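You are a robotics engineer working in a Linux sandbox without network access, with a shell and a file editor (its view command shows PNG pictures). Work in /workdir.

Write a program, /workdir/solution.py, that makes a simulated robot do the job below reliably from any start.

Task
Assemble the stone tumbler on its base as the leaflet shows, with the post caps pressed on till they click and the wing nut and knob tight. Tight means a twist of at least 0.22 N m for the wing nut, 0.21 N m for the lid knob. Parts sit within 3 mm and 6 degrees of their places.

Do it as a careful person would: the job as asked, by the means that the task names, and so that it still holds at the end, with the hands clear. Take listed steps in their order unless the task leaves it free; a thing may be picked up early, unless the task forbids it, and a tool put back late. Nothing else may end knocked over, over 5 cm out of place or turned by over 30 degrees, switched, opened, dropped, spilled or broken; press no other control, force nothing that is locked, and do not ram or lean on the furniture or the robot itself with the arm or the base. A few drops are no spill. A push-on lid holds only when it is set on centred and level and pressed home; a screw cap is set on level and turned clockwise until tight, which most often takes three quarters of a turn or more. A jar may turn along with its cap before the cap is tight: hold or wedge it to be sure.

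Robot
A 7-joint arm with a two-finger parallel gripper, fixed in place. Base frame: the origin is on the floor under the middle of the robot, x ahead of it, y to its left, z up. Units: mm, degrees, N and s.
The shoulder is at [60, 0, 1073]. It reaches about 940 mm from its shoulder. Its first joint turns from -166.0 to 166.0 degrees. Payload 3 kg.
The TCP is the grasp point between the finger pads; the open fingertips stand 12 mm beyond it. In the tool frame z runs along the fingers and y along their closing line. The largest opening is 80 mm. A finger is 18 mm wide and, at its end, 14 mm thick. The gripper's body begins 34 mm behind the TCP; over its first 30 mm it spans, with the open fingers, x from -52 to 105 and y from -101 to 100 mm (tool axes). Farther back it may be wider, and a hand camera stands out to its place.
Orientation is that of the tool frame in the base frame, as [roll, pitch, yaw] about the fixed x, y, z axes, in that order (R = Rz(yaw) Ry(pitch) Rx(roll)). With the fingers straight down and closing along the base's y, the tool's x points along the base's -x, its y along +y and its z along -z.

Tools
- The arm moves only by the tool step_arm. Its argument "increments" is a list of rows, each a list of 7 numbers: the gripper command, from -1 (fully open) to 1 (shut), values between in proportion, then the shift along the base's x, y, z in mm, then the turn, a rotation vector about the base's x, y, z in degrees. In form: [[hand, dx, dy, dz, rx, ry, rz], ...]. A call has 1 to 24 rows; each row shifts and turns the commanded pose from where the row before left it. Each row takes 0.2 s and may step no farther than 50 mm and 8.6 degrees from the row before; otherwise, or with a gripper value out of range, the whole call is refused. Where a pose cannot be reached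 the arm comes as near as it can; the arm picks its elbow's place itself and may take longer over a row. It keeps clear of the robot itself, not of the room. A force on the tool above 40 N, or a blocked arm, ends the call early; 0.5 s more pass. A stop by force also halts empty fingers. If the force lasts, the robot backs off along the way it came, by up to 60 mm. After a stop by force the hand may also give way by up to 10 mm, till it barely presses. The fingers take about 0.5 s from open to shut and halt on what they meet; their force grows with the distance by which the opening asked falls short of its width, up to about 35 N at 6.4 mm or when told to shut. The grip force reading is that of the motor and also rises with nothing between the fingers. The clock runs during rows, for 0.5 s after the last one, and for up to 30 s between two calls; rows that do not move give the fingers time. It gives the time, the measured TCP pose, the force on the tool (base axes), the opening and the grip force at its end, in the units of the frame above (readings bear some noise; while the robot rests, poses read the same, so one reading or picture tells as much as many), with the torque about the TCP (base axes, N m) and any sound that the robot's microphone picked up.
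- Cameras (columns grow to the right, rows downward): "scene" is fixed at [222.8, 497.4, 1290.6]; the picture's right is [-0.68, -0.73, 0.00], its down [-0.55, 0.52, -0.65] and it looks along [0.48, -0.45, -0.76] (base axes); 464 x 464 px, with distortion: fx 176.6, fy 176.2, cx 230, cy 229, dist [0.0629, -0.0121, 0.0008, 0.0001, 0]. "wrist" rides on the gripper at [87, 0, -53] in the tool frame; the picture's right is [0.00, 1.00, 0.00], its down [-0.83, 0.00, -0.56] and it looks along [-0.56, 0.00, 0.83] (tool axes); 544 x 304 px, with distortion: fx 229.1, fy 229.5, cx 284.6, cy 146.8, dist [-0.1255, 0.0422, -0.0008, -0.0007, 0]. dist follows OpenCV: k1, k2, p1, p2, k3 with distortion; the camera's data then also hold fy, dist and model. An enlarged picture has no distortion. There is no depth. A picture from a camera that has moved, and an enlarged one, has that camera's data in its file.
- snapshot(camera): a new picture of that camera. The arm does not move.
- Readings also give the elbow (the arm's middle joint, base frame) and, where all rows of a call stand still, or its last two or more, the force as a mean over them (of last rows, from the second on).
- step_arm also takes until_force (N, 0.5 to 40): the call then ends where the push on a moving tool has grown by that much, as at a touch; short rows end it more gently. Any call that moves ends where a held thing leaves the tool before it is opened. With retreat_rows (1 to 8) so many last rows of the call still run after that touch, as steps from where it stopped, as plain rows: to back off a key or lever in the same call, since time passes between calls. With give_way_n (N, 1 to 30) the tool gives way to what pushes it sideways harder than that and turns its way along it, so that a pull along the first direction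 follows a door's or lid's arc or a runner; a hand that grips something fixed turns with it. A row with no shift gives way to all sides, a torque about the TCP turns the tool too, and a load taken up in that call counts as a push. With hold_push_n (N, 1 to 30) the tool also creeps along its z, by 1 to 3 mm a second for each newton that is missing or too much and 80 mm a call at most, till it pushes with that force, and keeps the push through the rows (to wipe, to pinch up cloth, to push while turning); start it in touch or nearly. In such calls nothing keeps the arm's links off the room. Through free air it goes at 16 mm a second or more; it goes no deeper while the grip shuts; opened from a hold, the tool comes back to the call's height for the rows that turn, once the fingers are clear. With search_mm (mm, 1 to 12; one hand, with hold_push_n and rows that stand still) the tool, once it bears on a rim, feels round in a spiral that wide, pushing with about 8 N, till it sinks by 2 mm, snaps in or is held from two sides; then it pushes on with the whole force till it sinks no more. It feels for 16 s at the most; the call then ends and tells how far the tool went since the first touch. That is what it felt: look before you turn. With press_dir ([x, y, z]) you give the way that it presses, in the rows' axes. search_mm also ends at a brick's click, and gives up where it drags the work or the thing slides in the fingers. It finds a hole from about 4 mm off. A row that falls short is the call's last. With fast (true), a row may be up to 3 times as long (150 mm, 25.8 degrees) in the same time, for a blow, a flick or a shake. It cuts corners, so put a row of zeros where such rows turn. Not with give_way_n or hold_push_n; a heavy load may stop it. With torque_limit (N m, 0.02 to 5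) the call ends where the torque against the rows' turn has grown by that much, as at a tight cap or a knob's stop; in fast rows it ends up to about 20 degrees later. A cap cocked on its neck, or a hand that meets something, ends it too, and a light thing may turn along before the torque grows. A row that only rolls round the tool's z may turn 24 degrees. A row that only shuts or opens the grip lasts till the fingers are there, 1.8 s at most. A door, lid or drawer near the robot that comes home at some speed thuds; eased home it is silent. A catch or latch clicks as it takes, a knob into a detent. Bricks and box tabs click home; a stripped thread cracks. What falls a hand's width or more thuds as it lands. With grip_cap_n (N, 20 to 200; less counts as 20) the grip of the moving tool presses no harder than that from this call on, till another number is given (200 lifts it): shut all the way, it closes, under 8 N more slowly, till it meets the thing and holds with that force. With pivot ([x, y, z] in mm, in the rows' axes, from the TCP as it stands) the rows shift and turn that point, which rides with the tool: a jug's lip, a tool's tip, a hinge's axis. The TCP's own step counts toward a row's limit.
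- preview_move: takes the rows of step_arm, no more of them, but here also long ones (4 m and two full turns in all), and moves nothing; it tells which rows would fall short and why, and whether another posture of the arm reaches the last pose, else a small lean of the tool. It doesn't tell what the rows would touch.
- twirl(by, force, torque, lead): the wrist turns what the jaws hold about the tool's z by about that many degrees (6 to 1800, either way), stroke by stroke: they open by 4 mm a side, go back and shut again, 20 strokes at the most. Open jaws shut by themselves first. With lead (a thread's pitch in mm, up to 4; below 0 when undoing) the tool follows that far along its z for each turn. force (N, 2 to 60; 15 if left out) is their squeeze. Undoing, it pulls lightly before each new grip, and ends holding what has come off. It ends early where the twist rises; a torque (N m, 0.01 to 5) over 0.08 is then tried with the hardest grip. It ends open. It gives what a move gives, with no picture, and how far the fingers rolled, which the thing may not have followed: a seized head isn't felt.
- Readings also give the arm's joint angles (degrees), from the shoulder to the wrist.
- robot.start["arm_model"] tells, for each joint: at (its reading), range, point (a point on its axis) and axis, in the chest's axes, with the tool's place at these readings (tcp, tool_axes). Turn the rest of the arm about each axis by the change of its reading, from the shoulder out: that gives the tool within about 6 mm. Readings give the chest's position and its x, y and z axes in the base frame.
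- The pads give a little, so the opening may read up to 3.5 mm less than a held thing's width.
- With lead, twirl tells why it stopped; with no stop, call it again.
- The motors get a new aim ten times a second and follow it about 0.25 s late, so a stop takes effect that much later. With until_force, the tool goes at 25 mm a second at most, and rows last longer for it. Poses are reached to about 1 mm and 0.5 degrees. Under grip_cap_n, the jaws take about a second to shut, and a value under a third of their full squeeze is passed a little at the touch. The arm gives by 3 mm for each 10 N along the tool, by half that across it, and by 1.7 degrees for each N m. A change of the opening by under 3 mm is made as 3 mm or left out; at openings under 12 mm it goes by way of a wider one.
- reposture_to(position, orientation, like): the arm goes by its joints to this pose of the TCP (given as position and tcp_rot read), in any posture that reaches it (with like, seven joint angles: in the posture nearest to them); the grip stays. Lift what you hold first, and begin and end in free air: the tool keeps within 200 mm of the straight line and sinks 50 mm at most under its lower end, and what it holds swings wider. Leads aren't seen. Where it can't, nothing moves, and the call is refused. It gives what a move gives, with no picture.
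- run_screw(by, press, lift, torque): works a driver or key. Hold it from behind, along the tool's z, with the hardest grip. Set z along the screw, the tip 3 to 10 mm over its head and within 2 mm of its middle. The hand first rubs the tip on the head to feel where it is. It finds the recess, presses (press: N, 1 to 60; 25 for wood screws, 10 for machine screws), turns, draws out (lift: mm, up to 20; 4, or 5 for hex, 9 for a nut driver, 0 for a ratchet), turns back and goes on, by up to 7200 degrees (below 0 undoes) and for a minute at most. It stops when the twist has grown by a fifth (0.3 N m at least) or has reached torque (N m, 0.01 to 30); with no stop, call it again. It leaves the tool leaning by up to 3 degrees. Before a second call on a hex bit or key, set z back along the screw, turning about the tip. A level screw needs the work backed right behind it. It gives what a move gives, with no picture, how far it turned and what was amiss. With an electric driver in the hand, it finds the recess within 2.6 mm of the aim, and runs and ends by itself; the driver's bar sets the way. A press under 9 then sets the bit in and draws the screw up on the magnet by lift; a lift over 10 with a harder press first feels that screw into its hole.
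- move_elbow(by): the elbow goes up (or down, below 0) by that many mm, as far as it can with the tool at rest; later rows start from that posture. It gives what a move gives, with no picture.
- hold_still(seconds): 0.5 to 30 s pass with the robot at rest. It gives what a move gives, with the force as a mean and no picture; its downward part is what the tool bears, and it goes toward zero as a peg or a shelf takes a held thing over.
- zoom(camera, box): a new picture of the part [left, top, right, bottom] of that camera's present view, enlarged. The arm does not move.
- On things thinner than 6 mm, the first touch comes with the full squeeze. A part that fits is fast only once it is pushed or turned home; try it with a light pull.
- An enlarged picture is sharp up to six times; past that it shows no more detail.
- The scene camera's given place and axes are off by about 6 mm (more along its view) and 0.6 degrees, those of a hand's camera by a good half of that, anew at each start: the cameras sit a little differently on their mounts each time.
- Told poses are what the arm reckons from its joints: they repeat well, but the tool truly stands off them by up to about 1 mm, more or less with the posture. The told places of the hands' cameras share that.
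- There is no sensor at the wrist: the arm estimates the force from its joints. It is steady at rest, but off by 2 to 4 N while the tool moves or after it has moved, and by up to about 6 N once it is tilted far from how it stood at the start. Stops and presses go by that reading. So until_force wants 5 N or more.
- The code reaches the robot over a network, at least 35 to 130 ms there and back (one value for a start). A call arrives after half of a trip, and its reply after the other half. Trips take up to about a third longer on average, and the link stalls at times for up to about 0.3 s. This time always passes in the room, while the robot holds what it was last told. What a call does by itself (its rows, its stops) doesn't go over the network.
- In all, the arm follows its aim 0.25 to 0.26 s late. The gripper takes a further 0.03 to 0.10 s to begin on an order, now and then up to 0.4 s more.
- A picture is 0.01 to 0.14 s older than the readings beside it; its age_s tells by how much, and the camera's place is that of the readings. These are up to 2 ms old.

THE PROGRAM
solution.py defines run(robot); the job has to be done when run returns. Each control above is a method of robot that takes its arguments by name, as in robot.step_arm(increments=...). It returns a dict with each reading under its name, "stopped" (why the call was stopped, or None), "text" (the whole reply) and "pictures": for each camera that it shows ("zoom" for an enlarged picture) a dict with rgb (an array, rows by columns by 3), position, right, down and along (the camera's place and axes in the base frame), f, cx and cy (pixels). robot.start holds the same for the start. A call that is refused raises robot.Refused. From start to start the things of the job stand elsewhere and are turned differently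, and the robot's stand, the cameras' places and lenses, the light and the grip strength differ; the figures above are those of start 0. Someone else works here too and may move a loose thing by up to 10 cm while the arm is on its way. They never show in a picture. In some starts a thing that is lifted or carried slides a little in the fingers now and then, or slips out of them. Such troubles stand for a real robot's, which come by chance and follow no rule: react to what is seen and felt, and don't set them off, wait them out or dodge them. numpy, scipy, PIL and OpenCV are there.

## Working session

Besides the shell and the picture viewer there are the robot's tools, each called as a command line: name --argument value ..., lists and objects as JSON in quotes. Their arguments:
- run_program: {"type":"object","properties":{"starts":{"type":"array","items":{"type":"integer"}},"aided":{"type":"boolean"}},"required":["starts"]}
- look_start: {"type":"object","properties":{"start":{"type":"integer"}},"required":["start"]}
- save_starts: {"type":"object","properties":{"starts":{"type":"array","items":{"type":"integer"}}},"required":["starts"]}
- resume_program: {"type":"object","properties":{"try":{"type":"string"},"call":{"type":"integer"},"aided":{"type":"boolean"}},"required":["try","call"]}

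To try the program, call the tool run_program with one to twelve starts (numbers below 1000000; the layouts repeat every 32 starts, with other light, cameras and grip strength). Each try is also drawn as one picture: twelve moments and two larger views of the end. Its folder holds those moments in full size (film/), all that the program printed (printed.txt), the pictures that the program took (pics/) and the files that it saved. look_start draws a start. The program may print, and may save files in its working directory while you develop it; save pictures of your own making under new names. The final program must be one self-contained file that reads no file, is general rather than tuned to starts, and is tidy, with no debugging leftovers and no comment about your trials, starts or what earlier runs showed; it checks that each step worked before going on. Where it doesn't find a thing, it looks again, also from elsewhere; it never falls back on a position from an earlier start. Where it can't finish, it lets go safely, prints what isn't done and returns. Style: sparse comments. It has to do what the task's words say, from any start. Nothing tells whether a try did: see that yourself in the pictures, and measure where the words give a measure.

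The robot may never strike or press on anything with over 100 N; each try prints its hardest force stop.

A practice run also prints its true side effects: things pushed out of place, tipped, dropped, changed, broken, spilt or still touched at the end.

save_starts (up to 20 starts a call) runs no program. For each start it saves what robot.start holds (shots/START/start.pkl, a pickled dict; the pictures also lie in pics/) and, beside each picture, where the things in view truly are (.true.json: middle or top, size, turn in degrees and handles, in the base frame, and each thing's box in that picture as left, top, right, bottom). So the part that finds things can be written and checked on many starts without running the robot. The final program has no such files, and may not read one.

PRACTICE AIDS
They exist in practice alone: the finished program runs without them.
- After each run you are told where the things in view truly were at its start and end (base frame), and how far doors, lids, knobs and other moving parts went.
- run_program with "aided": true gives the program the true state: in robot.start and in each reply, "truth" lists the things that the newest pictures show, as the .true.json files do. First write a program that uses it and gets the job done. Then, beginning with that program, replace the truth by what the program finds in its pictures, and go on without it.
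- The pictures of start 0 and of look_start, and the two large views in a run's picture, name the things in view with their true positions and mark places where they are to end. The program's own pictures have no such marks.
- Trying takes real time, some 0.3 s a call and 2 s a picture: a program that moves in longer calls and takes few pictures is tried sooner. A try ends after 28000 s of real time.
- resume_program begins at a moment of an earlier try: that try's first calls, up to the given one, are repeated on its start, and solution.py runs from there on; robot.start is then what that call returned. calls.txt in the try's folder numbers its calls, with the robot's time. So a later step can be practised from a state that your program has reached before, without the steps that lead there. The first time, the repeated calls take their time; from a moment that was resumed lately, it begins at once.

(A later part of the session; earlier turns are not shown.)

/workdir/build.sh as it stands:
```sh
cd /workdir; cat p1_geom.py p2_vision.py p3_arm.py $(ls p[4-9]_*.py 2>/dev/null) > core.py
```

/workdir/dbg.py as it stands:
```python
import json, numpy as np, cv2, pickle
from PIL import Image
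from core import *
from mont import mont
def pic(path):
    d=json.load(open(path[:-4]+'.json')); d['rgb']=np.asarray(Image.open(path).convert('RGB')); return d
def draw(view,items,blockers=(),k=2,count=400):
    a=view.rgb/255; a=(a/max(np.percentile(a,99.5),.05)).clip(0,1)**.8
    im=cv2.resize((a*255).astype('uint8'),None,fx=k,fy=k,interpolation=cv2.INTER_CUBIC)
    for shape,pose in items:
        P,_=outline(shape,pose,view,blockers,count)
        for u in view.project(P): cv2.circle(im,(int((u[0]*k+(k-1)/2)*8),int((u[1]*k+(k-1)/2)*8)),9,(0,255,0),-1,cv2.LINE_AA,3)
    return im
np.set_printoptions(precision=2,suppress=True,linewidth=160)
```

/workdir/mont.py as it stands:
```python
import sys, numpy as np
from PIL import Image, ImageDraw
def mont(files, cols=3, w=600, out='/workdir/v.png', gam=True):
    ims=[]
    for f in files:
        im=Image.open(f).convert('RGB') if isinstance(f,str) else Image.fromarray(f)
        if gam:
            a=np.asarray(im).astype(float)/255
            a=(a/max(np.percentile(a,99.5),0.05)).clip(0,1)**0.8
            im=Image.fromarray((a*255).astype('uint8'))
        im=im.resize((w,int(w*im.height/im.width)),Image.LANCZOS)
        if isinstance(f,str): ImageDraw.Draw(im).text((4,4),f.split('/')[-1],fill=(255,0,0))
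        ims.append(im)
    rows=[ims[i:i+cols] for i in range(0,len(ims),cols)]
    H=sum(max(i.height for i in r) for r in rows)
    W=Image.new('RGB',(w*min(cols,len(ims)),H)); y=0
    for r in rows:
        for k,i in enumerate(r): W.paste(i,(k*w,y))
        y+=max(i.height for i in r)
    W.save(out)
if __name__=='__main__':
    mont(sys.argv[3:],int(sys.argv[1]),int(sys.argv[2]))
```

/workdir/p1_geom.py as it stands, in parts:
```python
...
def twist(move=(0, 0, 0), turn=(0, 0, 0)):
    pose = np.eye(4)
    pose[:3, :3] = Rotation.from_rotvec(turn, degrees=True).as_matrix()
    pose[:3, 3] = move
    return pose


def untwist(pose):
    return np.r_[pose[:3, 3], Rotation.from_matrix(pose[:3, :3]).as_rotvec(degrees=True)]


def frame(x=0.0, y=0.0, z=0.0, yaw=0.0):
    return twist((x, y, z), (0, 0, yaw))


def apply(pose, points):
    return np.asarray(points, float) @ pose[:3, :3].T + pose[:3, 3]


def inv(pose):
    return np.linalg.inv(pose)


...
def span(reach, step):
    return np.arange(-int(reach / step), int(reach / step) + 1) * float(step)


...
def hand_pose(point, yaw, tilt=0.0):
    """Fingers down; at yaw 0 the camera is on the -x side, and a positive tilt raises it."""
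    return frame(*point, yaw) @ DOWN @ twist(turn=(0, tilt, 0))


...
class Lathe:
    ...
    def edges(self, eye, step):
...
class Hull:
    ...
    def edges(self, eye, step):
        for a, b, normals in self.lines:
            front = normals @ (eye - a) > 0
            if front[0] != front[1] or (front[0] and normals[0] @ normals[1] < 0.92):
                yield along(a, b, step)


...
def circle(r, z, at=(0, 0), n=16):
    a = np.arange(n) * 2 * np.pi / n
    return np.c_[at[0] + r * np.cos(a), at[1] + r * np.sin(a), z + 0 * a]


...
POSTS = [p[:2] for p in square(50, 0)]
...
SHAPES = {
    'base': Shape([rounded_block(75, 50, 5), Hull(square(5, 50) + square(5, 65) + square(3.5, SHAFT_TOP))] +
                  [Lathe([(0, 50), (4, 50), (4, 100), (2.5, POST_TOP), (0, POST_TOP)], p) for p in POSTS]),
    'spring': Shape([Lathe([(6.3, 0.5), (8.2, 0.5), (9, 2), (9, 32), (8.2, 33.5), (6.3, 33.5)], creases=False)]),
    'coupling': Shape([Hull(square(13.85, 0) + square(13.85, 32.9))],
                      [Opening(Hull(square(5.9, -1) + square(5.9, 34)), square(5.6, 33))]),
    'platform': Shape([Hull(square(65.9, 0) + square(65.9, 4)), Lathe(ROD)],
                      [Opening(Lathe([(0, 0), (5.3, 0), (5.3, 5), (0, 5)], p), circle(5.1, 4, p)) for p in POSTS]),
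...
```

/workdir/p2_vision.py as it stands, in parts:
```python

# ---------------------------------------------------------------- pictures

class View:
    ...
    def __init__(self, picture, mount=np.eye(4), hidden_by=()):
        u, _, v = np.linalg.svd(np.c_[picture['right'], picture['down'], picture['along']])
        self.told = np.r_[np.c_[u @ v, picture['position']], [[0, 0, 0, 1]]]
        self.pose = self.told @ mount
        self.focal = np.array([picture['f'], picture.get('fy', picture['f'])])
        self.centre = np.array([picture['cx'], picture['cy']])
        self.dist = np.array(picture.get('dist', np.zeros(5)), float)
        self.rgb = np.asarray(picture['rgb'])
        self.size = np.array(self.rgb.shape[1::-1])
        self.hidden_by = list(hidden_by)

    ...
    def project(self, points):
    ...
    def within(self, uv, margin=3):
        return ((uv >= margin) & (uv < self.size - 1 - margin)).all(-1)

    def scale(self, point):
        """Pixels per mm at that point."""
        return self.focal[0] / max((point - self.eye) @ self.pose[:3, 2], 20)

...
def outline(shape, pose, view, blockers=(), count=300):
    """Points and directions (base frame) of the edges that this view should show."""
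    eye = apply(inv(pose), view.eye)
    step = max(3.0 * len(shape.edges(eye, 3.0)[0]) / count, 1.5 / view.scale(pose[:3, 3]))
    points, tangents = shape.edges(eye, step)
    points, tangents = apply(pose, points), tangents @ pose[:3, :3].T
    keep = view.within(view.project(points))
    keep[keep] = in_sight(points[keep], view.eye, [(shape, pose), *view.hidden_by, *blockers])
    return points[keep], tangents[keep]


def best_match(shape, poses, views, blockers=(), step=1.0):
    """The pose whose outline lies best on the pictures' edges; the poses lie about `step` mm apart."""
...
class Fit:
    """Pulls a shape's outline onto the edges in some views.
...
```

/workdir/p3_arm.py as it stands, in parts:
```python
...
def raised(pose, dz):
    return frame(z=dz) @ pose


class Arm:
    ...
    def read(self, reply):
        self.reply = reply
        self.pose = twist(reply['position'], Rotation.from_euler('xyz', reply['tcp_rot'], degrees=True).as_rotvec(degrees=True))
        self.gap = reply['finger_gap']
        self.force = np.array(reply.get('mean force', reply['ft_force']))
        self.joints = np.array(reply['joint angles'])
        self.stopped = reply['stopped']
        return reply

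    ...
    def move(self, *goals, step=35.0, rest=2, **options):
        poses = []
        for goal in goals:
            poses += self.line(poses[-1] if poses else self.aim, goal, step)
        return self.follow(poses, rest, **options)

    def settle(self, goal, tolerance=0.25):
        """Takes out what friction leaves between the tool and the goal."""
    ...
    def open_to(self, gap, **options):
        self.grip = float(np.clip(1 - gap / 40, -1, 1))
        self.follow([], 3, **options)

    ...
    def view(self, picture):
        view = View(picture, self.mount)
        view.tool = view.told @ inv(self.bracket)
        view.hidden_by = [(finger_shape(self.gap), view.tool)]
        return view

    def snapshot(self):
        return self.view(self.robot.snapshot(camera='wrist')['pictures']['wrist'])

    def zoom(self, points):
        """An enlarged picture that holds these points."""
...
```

View /workdir/v.png

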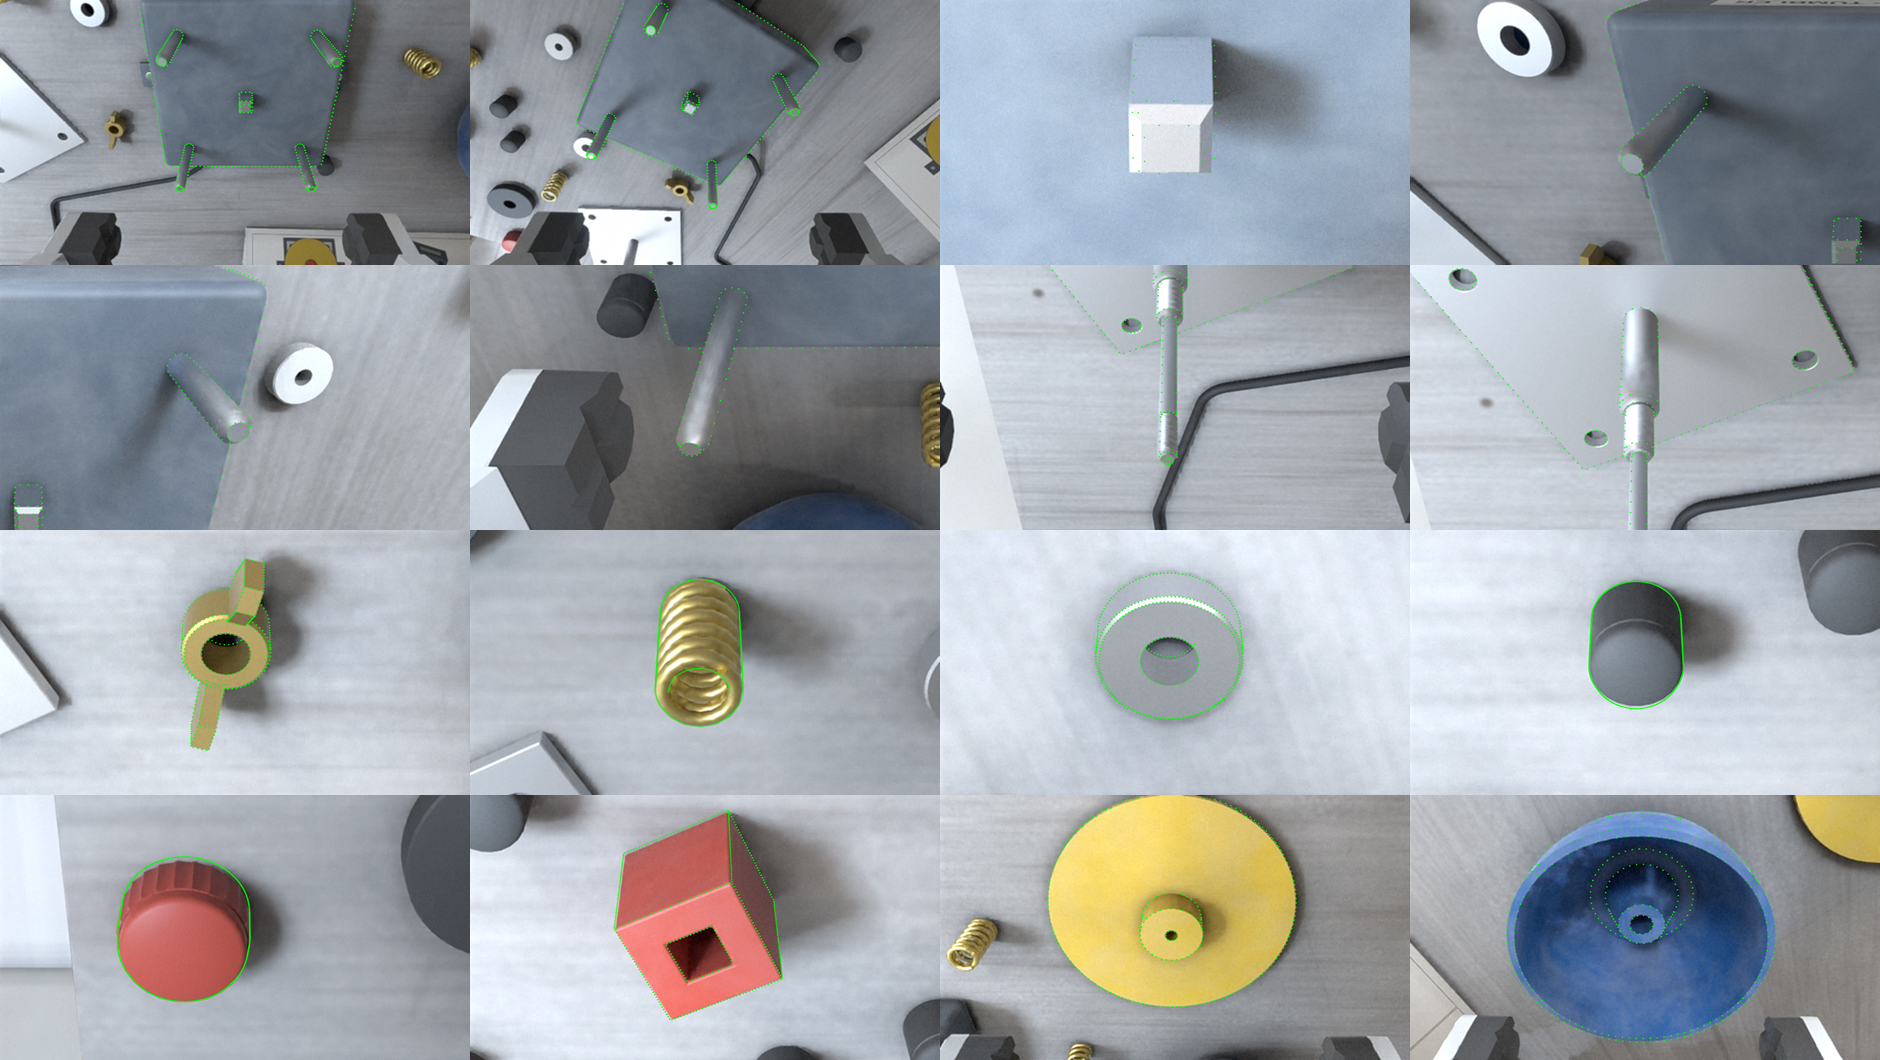

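```bash
cd /workdir; python3 - <<'EOF'
s=open('p2_vision.py').read()
s=s.replace("""    step = max(3.0 * len(shape.edges(eye, 3.0)[0]) / count, 1.5 / view.scale(pose[:3, 3]))
""","""    length = 3.0 * view.within(view.project(apply(pose, shape.edges(eye, 3.0)[0]))).sum()
    step = max(length / count, 1.5 / view.scale(pose[:3, 3]))
""")
open('p2_vision.py','w').write(s)
EOF
sh build.sh
cat > exp.py <<'EOF'
from dbg import *
B=frame(597.75,224.3,730,-0.1)
TR={'coupling':[frame(406,40,730,-154)],'spring':[frame(524,30,730),frame(461,331,730),frame(580,379,730),frame(413,138,730)],'platform':[frame(648,-36,730,118)],'cushion':[frame(483,-38,730)],'bowl':[frame(634,498,730)],'spacer':[frame(539,96,730)],'lid':[frame(447,454,730)],'washer':[frame(483,192,730)],'cap':[frame(703,317,730),frame(468,64,730),frame(452,104,730),frame(380,-7,730)],'nut':[frame(655,92,730,-16)],'knob':[frame(504,-116,730)]}
SZ={'coupling':(22,33),'spring':(11,34),'platform':(95,20),'cushion':(29,10),'bowl':(76,75),'spacer':(16,10),'lid':(77,28),'washer':(14,10),'cap':(11,20),'nut':(24,19),'knob':(18,18)}
n=[0]
def save(view,items,tag):
    n[0]+=1; cv2.imwrite(f'd{n[0]:03d}_{tag}.png',draw(view,items)[...,::-1])
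def mk(robot,grip=-1):
    if 'wrist' not in robot.start['pictures'] or 'position' not in robot.start:
        r=robot.hold_still(seconds=0.5); r['pictures']=robot.snapshot(camera='wrist')['pictures']; robot.start=r
    a=Arm(robot); a.mount=twist((1.3,3.41,-2.17),(.39,0,0)); a.grip=grip; return a
def st(a,tag=''):
    r=a.reply; ex={k:v for k,v in r.items() if k not in('stopped','text','t','position','tcp_rot','ft_force','mean force','moment','finger_gap','gripper_force','joint angles','elbow','chest position','chest axes','pictures','truth',"joints allow a turn about the tool's z of")}
    print(f"{tag} t={r['t']} p={a.point} F={a.force} M={r['moment']} gap={a.gap} gf={r['gripper_force']} {(a.stopped or '')[:70]} {ex or ''}")
def bounds(kind,pose,m=5):
    r,h=SZ[kind]; return apply(pose,np.vstack([circle(r+m,-m/2),circle(r+m,h+m/2)]))
def travel(a,goal,z=960):
    up=a.aim.copy(); up[2,3]=max(z,up[2,3]); g=goal.copy(); g[2,3]=max(z,goal[2,3]); a.move(up,g,goal)
def pick(a,kind,pose,G,gap,z=900,hover=55):
    S=SHAPES[kind]; a.grip=1-gap/40
    travel(a,raised(pose@G,hover),z)
    v=a.zoom(bounds(kind,pose,8))
    p,s=best_match(S,[frame(x,y)@pose for x in span(4,.7) for y in span(4,.7)],[v],step=.7)
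    f=Fit(S,p,[v],(3,3,0,0,0,3 if kind in('coupling','platform','nut') else 0),reach=.8); save(v,[(S,f.pose)],kind+'_table')
    print(kind,'at',untwist(f.pose),round(f.quality,2))
    g=f.pose@G; a.move(raised(g,12)); a.move(g,step=3,until_force=8); a.settle(g,.4); st(a,' down')
    held=inv(a.pose)@f.pose
    a.open_to(0); st(a,' shut'); a.move(raised(a.aim,25),step=12); st(a,' up')
    return inhand(a,kind,held)
def inhand(a,kind,held):
    S=SHAPES[kind]; v=a.zoom(bounds(kind,a.pose@held,4))
    f=Fit(S,v.tool@held,[v],(1.5,.5,1.5,1,3,2),about=v.tool,reach=1.); save(v,[(S,f.pose)],kind+'_hand')
    h=inv(v.tool)@f.pose; print('  in hand change',untwist(h@inv(held)),round(f.quality,2)); return h
def place(a,kind,held,target,entry,z=900,force=8,stop=None):
    travel(a,raised(target@inv(held),entry+8),z); held=inhand(a,kind,held); g=target@inv(held)
    a.move(raised(g,entry+2),step=4); a.settle(raised(g,entry+2)); print('  err',untwist(inv(raised(g,entry+2))@a.pose))
    off=a.aim[:3,3]-a.point
    a.move(raised(a.aim,-(entry+2)-2 if stop is None else -(entry+2)+stop),step=1.5,until_force=force); st(a,' in'); print('  part',untwist(inv(target)@a.pose@held))
    return held
def let_go(a,gap,up=40):
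    a.open_to(gap); st(a,' open'); a.move(raised(a.aim,up))
def tr(a,name):
    v=a.snapshot()
EOF
cat > solution.py <<'EOF'
import sys; sys.path.insert(0,'/workdir')
from exp import *
def run(robot):
    a=mk(robot)
    for k,p in enumerate(TR['spring']):
        h=pick(a,'spring',p,hand_pose((0,0,29),[0,20,0,20][k]),34,z=900)
        place(a,'spring',h,B@frame(*POSTS[[0,3,1,2][k]],50),53); let_go(a,30)
    h=pick(a,'coupling',TR['coupling'][0],hand_pose((0,0,29),180),44)
    place(a,'coupling',h,B@frame(0,0,50,180),18); let_go(a,40)
    h=pick(a,'platform',TR['platform'][0],hand_pose((0,0,104),-118),25,hover=60)
    place(a,'platform',h,B@frame(0,0,84,90),19,z=965); let_go(a,25,60)
    v=a.zoom(bounds('platform',B@frame(0,0,84))); save(v,[(SHAPES['platform'],B@frame(0,0,84))],'plat')
    a.move(raised(a.aim,20))
EOF
```

```text
(no output)
```

run_program --starts '[0]' --aided true

```text
start 0: the program ran to its end; ended at 196 s after 124 calls; force stops 0; side effects: none; picture: runs/006_start0/film.png
truly, at the start (base frame, mm): drive coupling middle [406.0, 40.0, 746.0], turned -154.0 degrees; coil spring middle [524.0, 30.0, 747.0], turned 138.0 degrees; coil spring middle [461.0, 331.0, 747.0], turned 34.0 degrees; coil spring middle [580.0, 379.0, 747.0], turned -102.0 degrees; coil spring middle [413.0, 138.0, 747.0], turned -177.0 degrees; bowl platform middle [648.0, -36.0, 794.0], turned 118.0 degrees; bowl cushion middle [483.0, -38.0, 735.0], turned -90.0 degrees; tumbler bowl middle [634.0, 498.0, 767.0], turned 92.0 degrees; steel spacer middle [539.0, 96.0, 735.0], turned 68.0 degrees; bowl lid middle [447.0, 454.0, 744.0], turned -94.0 degrees; nylon washer middle [483.0, 192.0, 735.0], turned 141.0 degrees; post cap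 middle [703.0, 317.0, 740.0], turned -6.0 degrees; post cap middle [468.0, 64.0, 740.0], turned -159.0 degrees; post cap middle [452.0, 104.0, 740.0], turned 83.0 degrees; post cap middle [380.0, -7.0, 740.0], turned 79.0 degrees; wing nut middle [655.0, 92.0, 739.0], turned -16.0 degrees
truly, at the end (base frame, mm): coil spring middle [549.0, 275.0, 797.0], turned -109.0 degrees; coil spring middle [547.0, 175.0, 797.0], turned 179.0 degrees; bowl platform middle [598.0, 226.0, 878.0], turned 90.0 degrees; bowl cushion middle [483.0, -38.0, 735.0], turned -90.0 degrees; tumbler bowl middle [649.0, 513.0, 767.0], turned 93.0 degrees; steel spacer middle [539.0, 96.0, 735.0], turned 68.0 degrees; bowl lid middle [447.0, 454.0, 744.0], turned -94.0 degrees; nylon washer middle [483.0, 192.0, 735.0], turned 141.0 degrees; post cap middle [703.0, 317.0, 740.0], turned -6.0 degrees; post cap middle [468.0, 64.0, 740.0], turned -159.0 degrees; post cap middle [452.0, 104.0, 740.0], turned 83.0 degrees; post cap middle [380.0, -7.0, 740.0], turned 79.0 degrees; wing nut middle [655.0, 92.0, 739.0], turned -16.0 degrees; lid knob middle [504.0, -116.0, 739.0], turned -39.0 degrees; leaflet middle [921.0, 438.0, 863.0], turned -92.0 degrees
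04, 0.06] gap=30.4 gf=0.0  
spring at [411.82 137.37 730.     0.    -0.     0.  ] 0.64
 down t=117.6 p=[412.4 137.4 759. ] F=[0.1 0.3 0.3] M=[-0.1, 0.03, -0.05] gap=34.4 gf=0.1  
 shut t=118.9 p=[412.1 137.1 758.9] F=[ 0.03 -0.05  0.4 ] M=[0.05, 0.02, -0.03] gap=17.4 gf=34.7  
 up t=120.9 p=[411.9 136.8 784.2] F=[-0.28  0.32 -0.26] M=[-0.04, 0.02, -0.14] gap=17.4 gf=35.3  
  in hand change [-2.88 -0.44  2.36  0.68 -1.68  0.33] 0.61
  in hand change [-2.19 -0.09  0.86 -0.56  2.78  0.13] 0.63
  err [ 0.12  0.14 -0.34 -0.18 -0.1   0.15]
 in t=135.3 p=[545.5 174.3 836.2] F=[ 5.3  0.8 -1.9] M=[0.03, 0.01, -0.06] gap=17.3 gf=34.8 stopped in row 24: the force on the tool changed by as much as was ask {'stopped in row 24': "the force on the tool changed by as much as was asked; the commanded pose now lies on the row's line, as far along as the tool got"}
  part [ 2.21  1.31 23.95  0.24 -0.13 -0.15]
 open t=137.1 p=[545.6 174.4 835.9] F=[-0.18 -0.42  0.22] M=[0.2, -0.07, 0.01] gap=30.2 gf=0.0  
coupling at [ 404.72   39.45  730.     -0.     -0.   -154.58] 0.65
 down t=148.3 p=[404.9  39.7 759. ] F=[-0.3 -0.1  0.2] M=[-0.01, -0.06, -0.03] gap=44.3 gf=0.2  
 shut t=149.7 p=[404.9  39.6 758.9] F=[ 0.18 -0.18  0.3 ] M=[-0.07, 0.01, 0.05] gap=27.6 gf=35.1  
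 up t=151.6 p=[405.1  40.  783.9] F=[-0.15  0.22  0.12] M=[-0.06, 0.0, -0.06] gap=27.6 gf=35.1  
  in hand change [-1.59 -0.39  1.64  0.33 -0.76  0.54] 0.77
  in hand change [ 0.11 -0.03 -0.05  0.    0.03  0.14] 0.75
  err [-0.34 -0.06  0.2   0.04  0.07  0.07]
 in t=165.7 p=[597.3 225.  808.8] F=[1.77 0.21 1.1 ] M=[0.12, 0.0, 0.13] gap=27.6 gf=34.9  
  part [-0.7  -0.13 -1.81  0.04 -0.07 -0.07]
 open t=167.0 p=[596.3 224.7 808.7] F=[0.67 0.24 0.28] M=[0.04, 0.21, 0.18] gap=39.6 gf=0.1  
platform at [647.4  -37.08 730.    -0.     0.   118.05] 0.8
 down t=176.2 p=[647.1 -36.9 833.6] F=[0.  1.  0.5] M=[-0.27, -0.01, -0.02] gap=24.6 gf=0.0  
 shut t=177.6 p=[647.1 -37.  833.6] F=[0.24 0.46 0.32] M=[-0.12, 0.11, 0.03] gap=5.4 gf=35.0  
 up t=179.5 p=[646.9 -36.9 858.4] F=[ 0.53 -0.42 -3.04] M=[0.1, 0.07, -0.02] gap=5.4 gf=34.9  
  in hand change [-0.37 -0.41  0.28  0.12  0.03  0.19] 0.8
  in hand change [-0.39 -0.03  0.15  0.06  0.16  0.16] 0.73
  err [ 0.08  0.14  0.23 -0.03  0.08 -0.  ]
 in t=191.8 p=[597.2 226.1 917.6] F=[ 0.19  0.93 -0.33] M=[0.03, 0.14, -0.13] gap=5.4 gf=35.3  
  part [ 0.87  0.02 -0.43  0.06 -0.06  0.  ]
 open t=193.2 p=[597.2 226.  916.6] F=[0.36 0.91 0.41] M=[-0.08, 0.21, -0.08] gap=25.4 gf=0.1
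```

```bash
cd /workdir; head -32 runs/006_start0/printed.txt | cut -c1-170; python3 mont.py 5 380 runs/006_start0/d0*.png
```

```text
spring at [523.19  29.11 730.     0.    -0.     0.  ] 0.62
 down t=10.5 p=[523.1  29.2 758.7] F=[-0.3  0.4  0.9] M=[-0.08, -0.07, 0.0] gap=33.8 gf=0.0  
 shut t=11.9 p=[523.2  29.1 758.7] F=[-0.26  0.36  0.85] M=[-0.07, -0.08, -0.01] gap=18.5 gf=34.9  
 up t=13.8 p=[523.6  29.  783.9] F=[ 0.44  0.23 -0.27] M=[0.11, 0.05, -0.09] gap=18.5 gf=35.1  
  in hand change [-0.39 -0.3   1.52  0.71 -5.09  0.25] 0.58
  in hand change [-0.19  0.03  0.08 -0.01  0.64 -0.01] 0.59
  err [ 0.4   0.45  0.08  0.13  0.15 -0.13]
 in t=32.7 p=[647.7 274.1 809. ] F=[ 3.11 -1.12  3.32] M=[-0.08, 0.0, 0.01] gap=18.5 gf=35.2 stopped in row 16: the force on the tool changed by as much as was ask {'stop
  part [ 0.37 -0.51 -1.34 -0.12  0.05  0.14]
 open t=34.1 p=[647.7 274.1 809. ] F=[1.19 0.7  0.69] M=[-0.12, 0.07, -0.04] gap=30.5 gf=0.1  
spring at [460.88 329.5  730.     0.     0.     0.  ] 0.59
 down t=46.5 p=[460.2 329.6 759.2] F=[ 0.2 -0.1  1. ] M=[-0.04, -0.07, 0.05] gap=34.5 gf=0.1  
 shut t=47.8 p=[460.2 329.6 759.1] F=[ 0.29 -0.03  0.97] M=[-0.04, -0.06, 0.05] gap=17.9 gf=35.6  
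 up t=49.8 p=[460.1 329.7 783.9] F=[-0.08  0.25  0.8 ] M=[0.04, 0.02, -0.07] gap=17.9 gf=34.9  
  in hand change [-1.07 -0.18  1.14  0.14  0.32  0.07] 0.62
  in hand change [-0.11 -0.04  1.25 -0.03 -1.97  0.02] 0.64
  err [-0.14 -0.07 -0.42 -0.1   0.05  0.29]
 in t=68.5 p=[646.1 174.2 809.3] F=[0.87 0.04 0.85] M=[-0.04, 0.09, -0.15] gap=17.3 gf=34.8  
  part [ 0.22  0.12 -2.29  0.07  0.08 -0.29]
 open t=69.8 p=[645.7 174.4 809.4] F=[0.14 0.95 0.37] M=[-0.17, 0.08, -0.03] gap=30.2 gf=0.0  
spring at [579.43 378.   730.     0.    -0.     0.  ] 0.48
 down t=82.0 p=[579.6 378.  759.3] F=[-0.3 -0.4  1.5] M=[0.1, 0.16, 0.03] gap=34.3 gf=0.0  
 shut t=83.3 p=[579.6 378.  758.9] F=[ 0.28 -0.5   2.03] M=[0.16, 0.05, 0.08] gap=18.0 gf=34.8  
 up t=85.3 p=[579.6 378.2 783.6] F=[ 0.37  0.56 -0.5 ] M=[-0.2, -0.07, -0.15] gap=18.0 gf=35.1  
  in hand change [-4.17 -0.27  3.72  1.04  0.2   0.25] 0.61
  in hand change [-0.02 -0.02  0.11 -0.25 -0.15  0.03] 0.63
  err [-0.48 -0.47  0.22 -0.12  0.06  0.18]
 in t=103.4 p=[546.2 274.3 812. ] F=[5.29 1.12 1.79] M=[0.08, -0.05, 0.11] gap=17.4 gf=34.8  
  part [ 2.58 -0.38 -1.1  -0.18 -0.34 -0.18]
 open t=105.2 p=[546.3 274.3 811.8] F=[0.36 0.32 0.75] M=[0.06, -0.04, 0.06] gap=30.4 gf=0.0  
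spring at [411.82 137.37 730.     0.    -0.     0.  ] 0.64
 down t=117.6 p=[412.4 137.4 759. ] F=[0.1 0.3 0.3] M=[-0.1, 0.03, -0.05] gap=34.4 gf=0.1  
```

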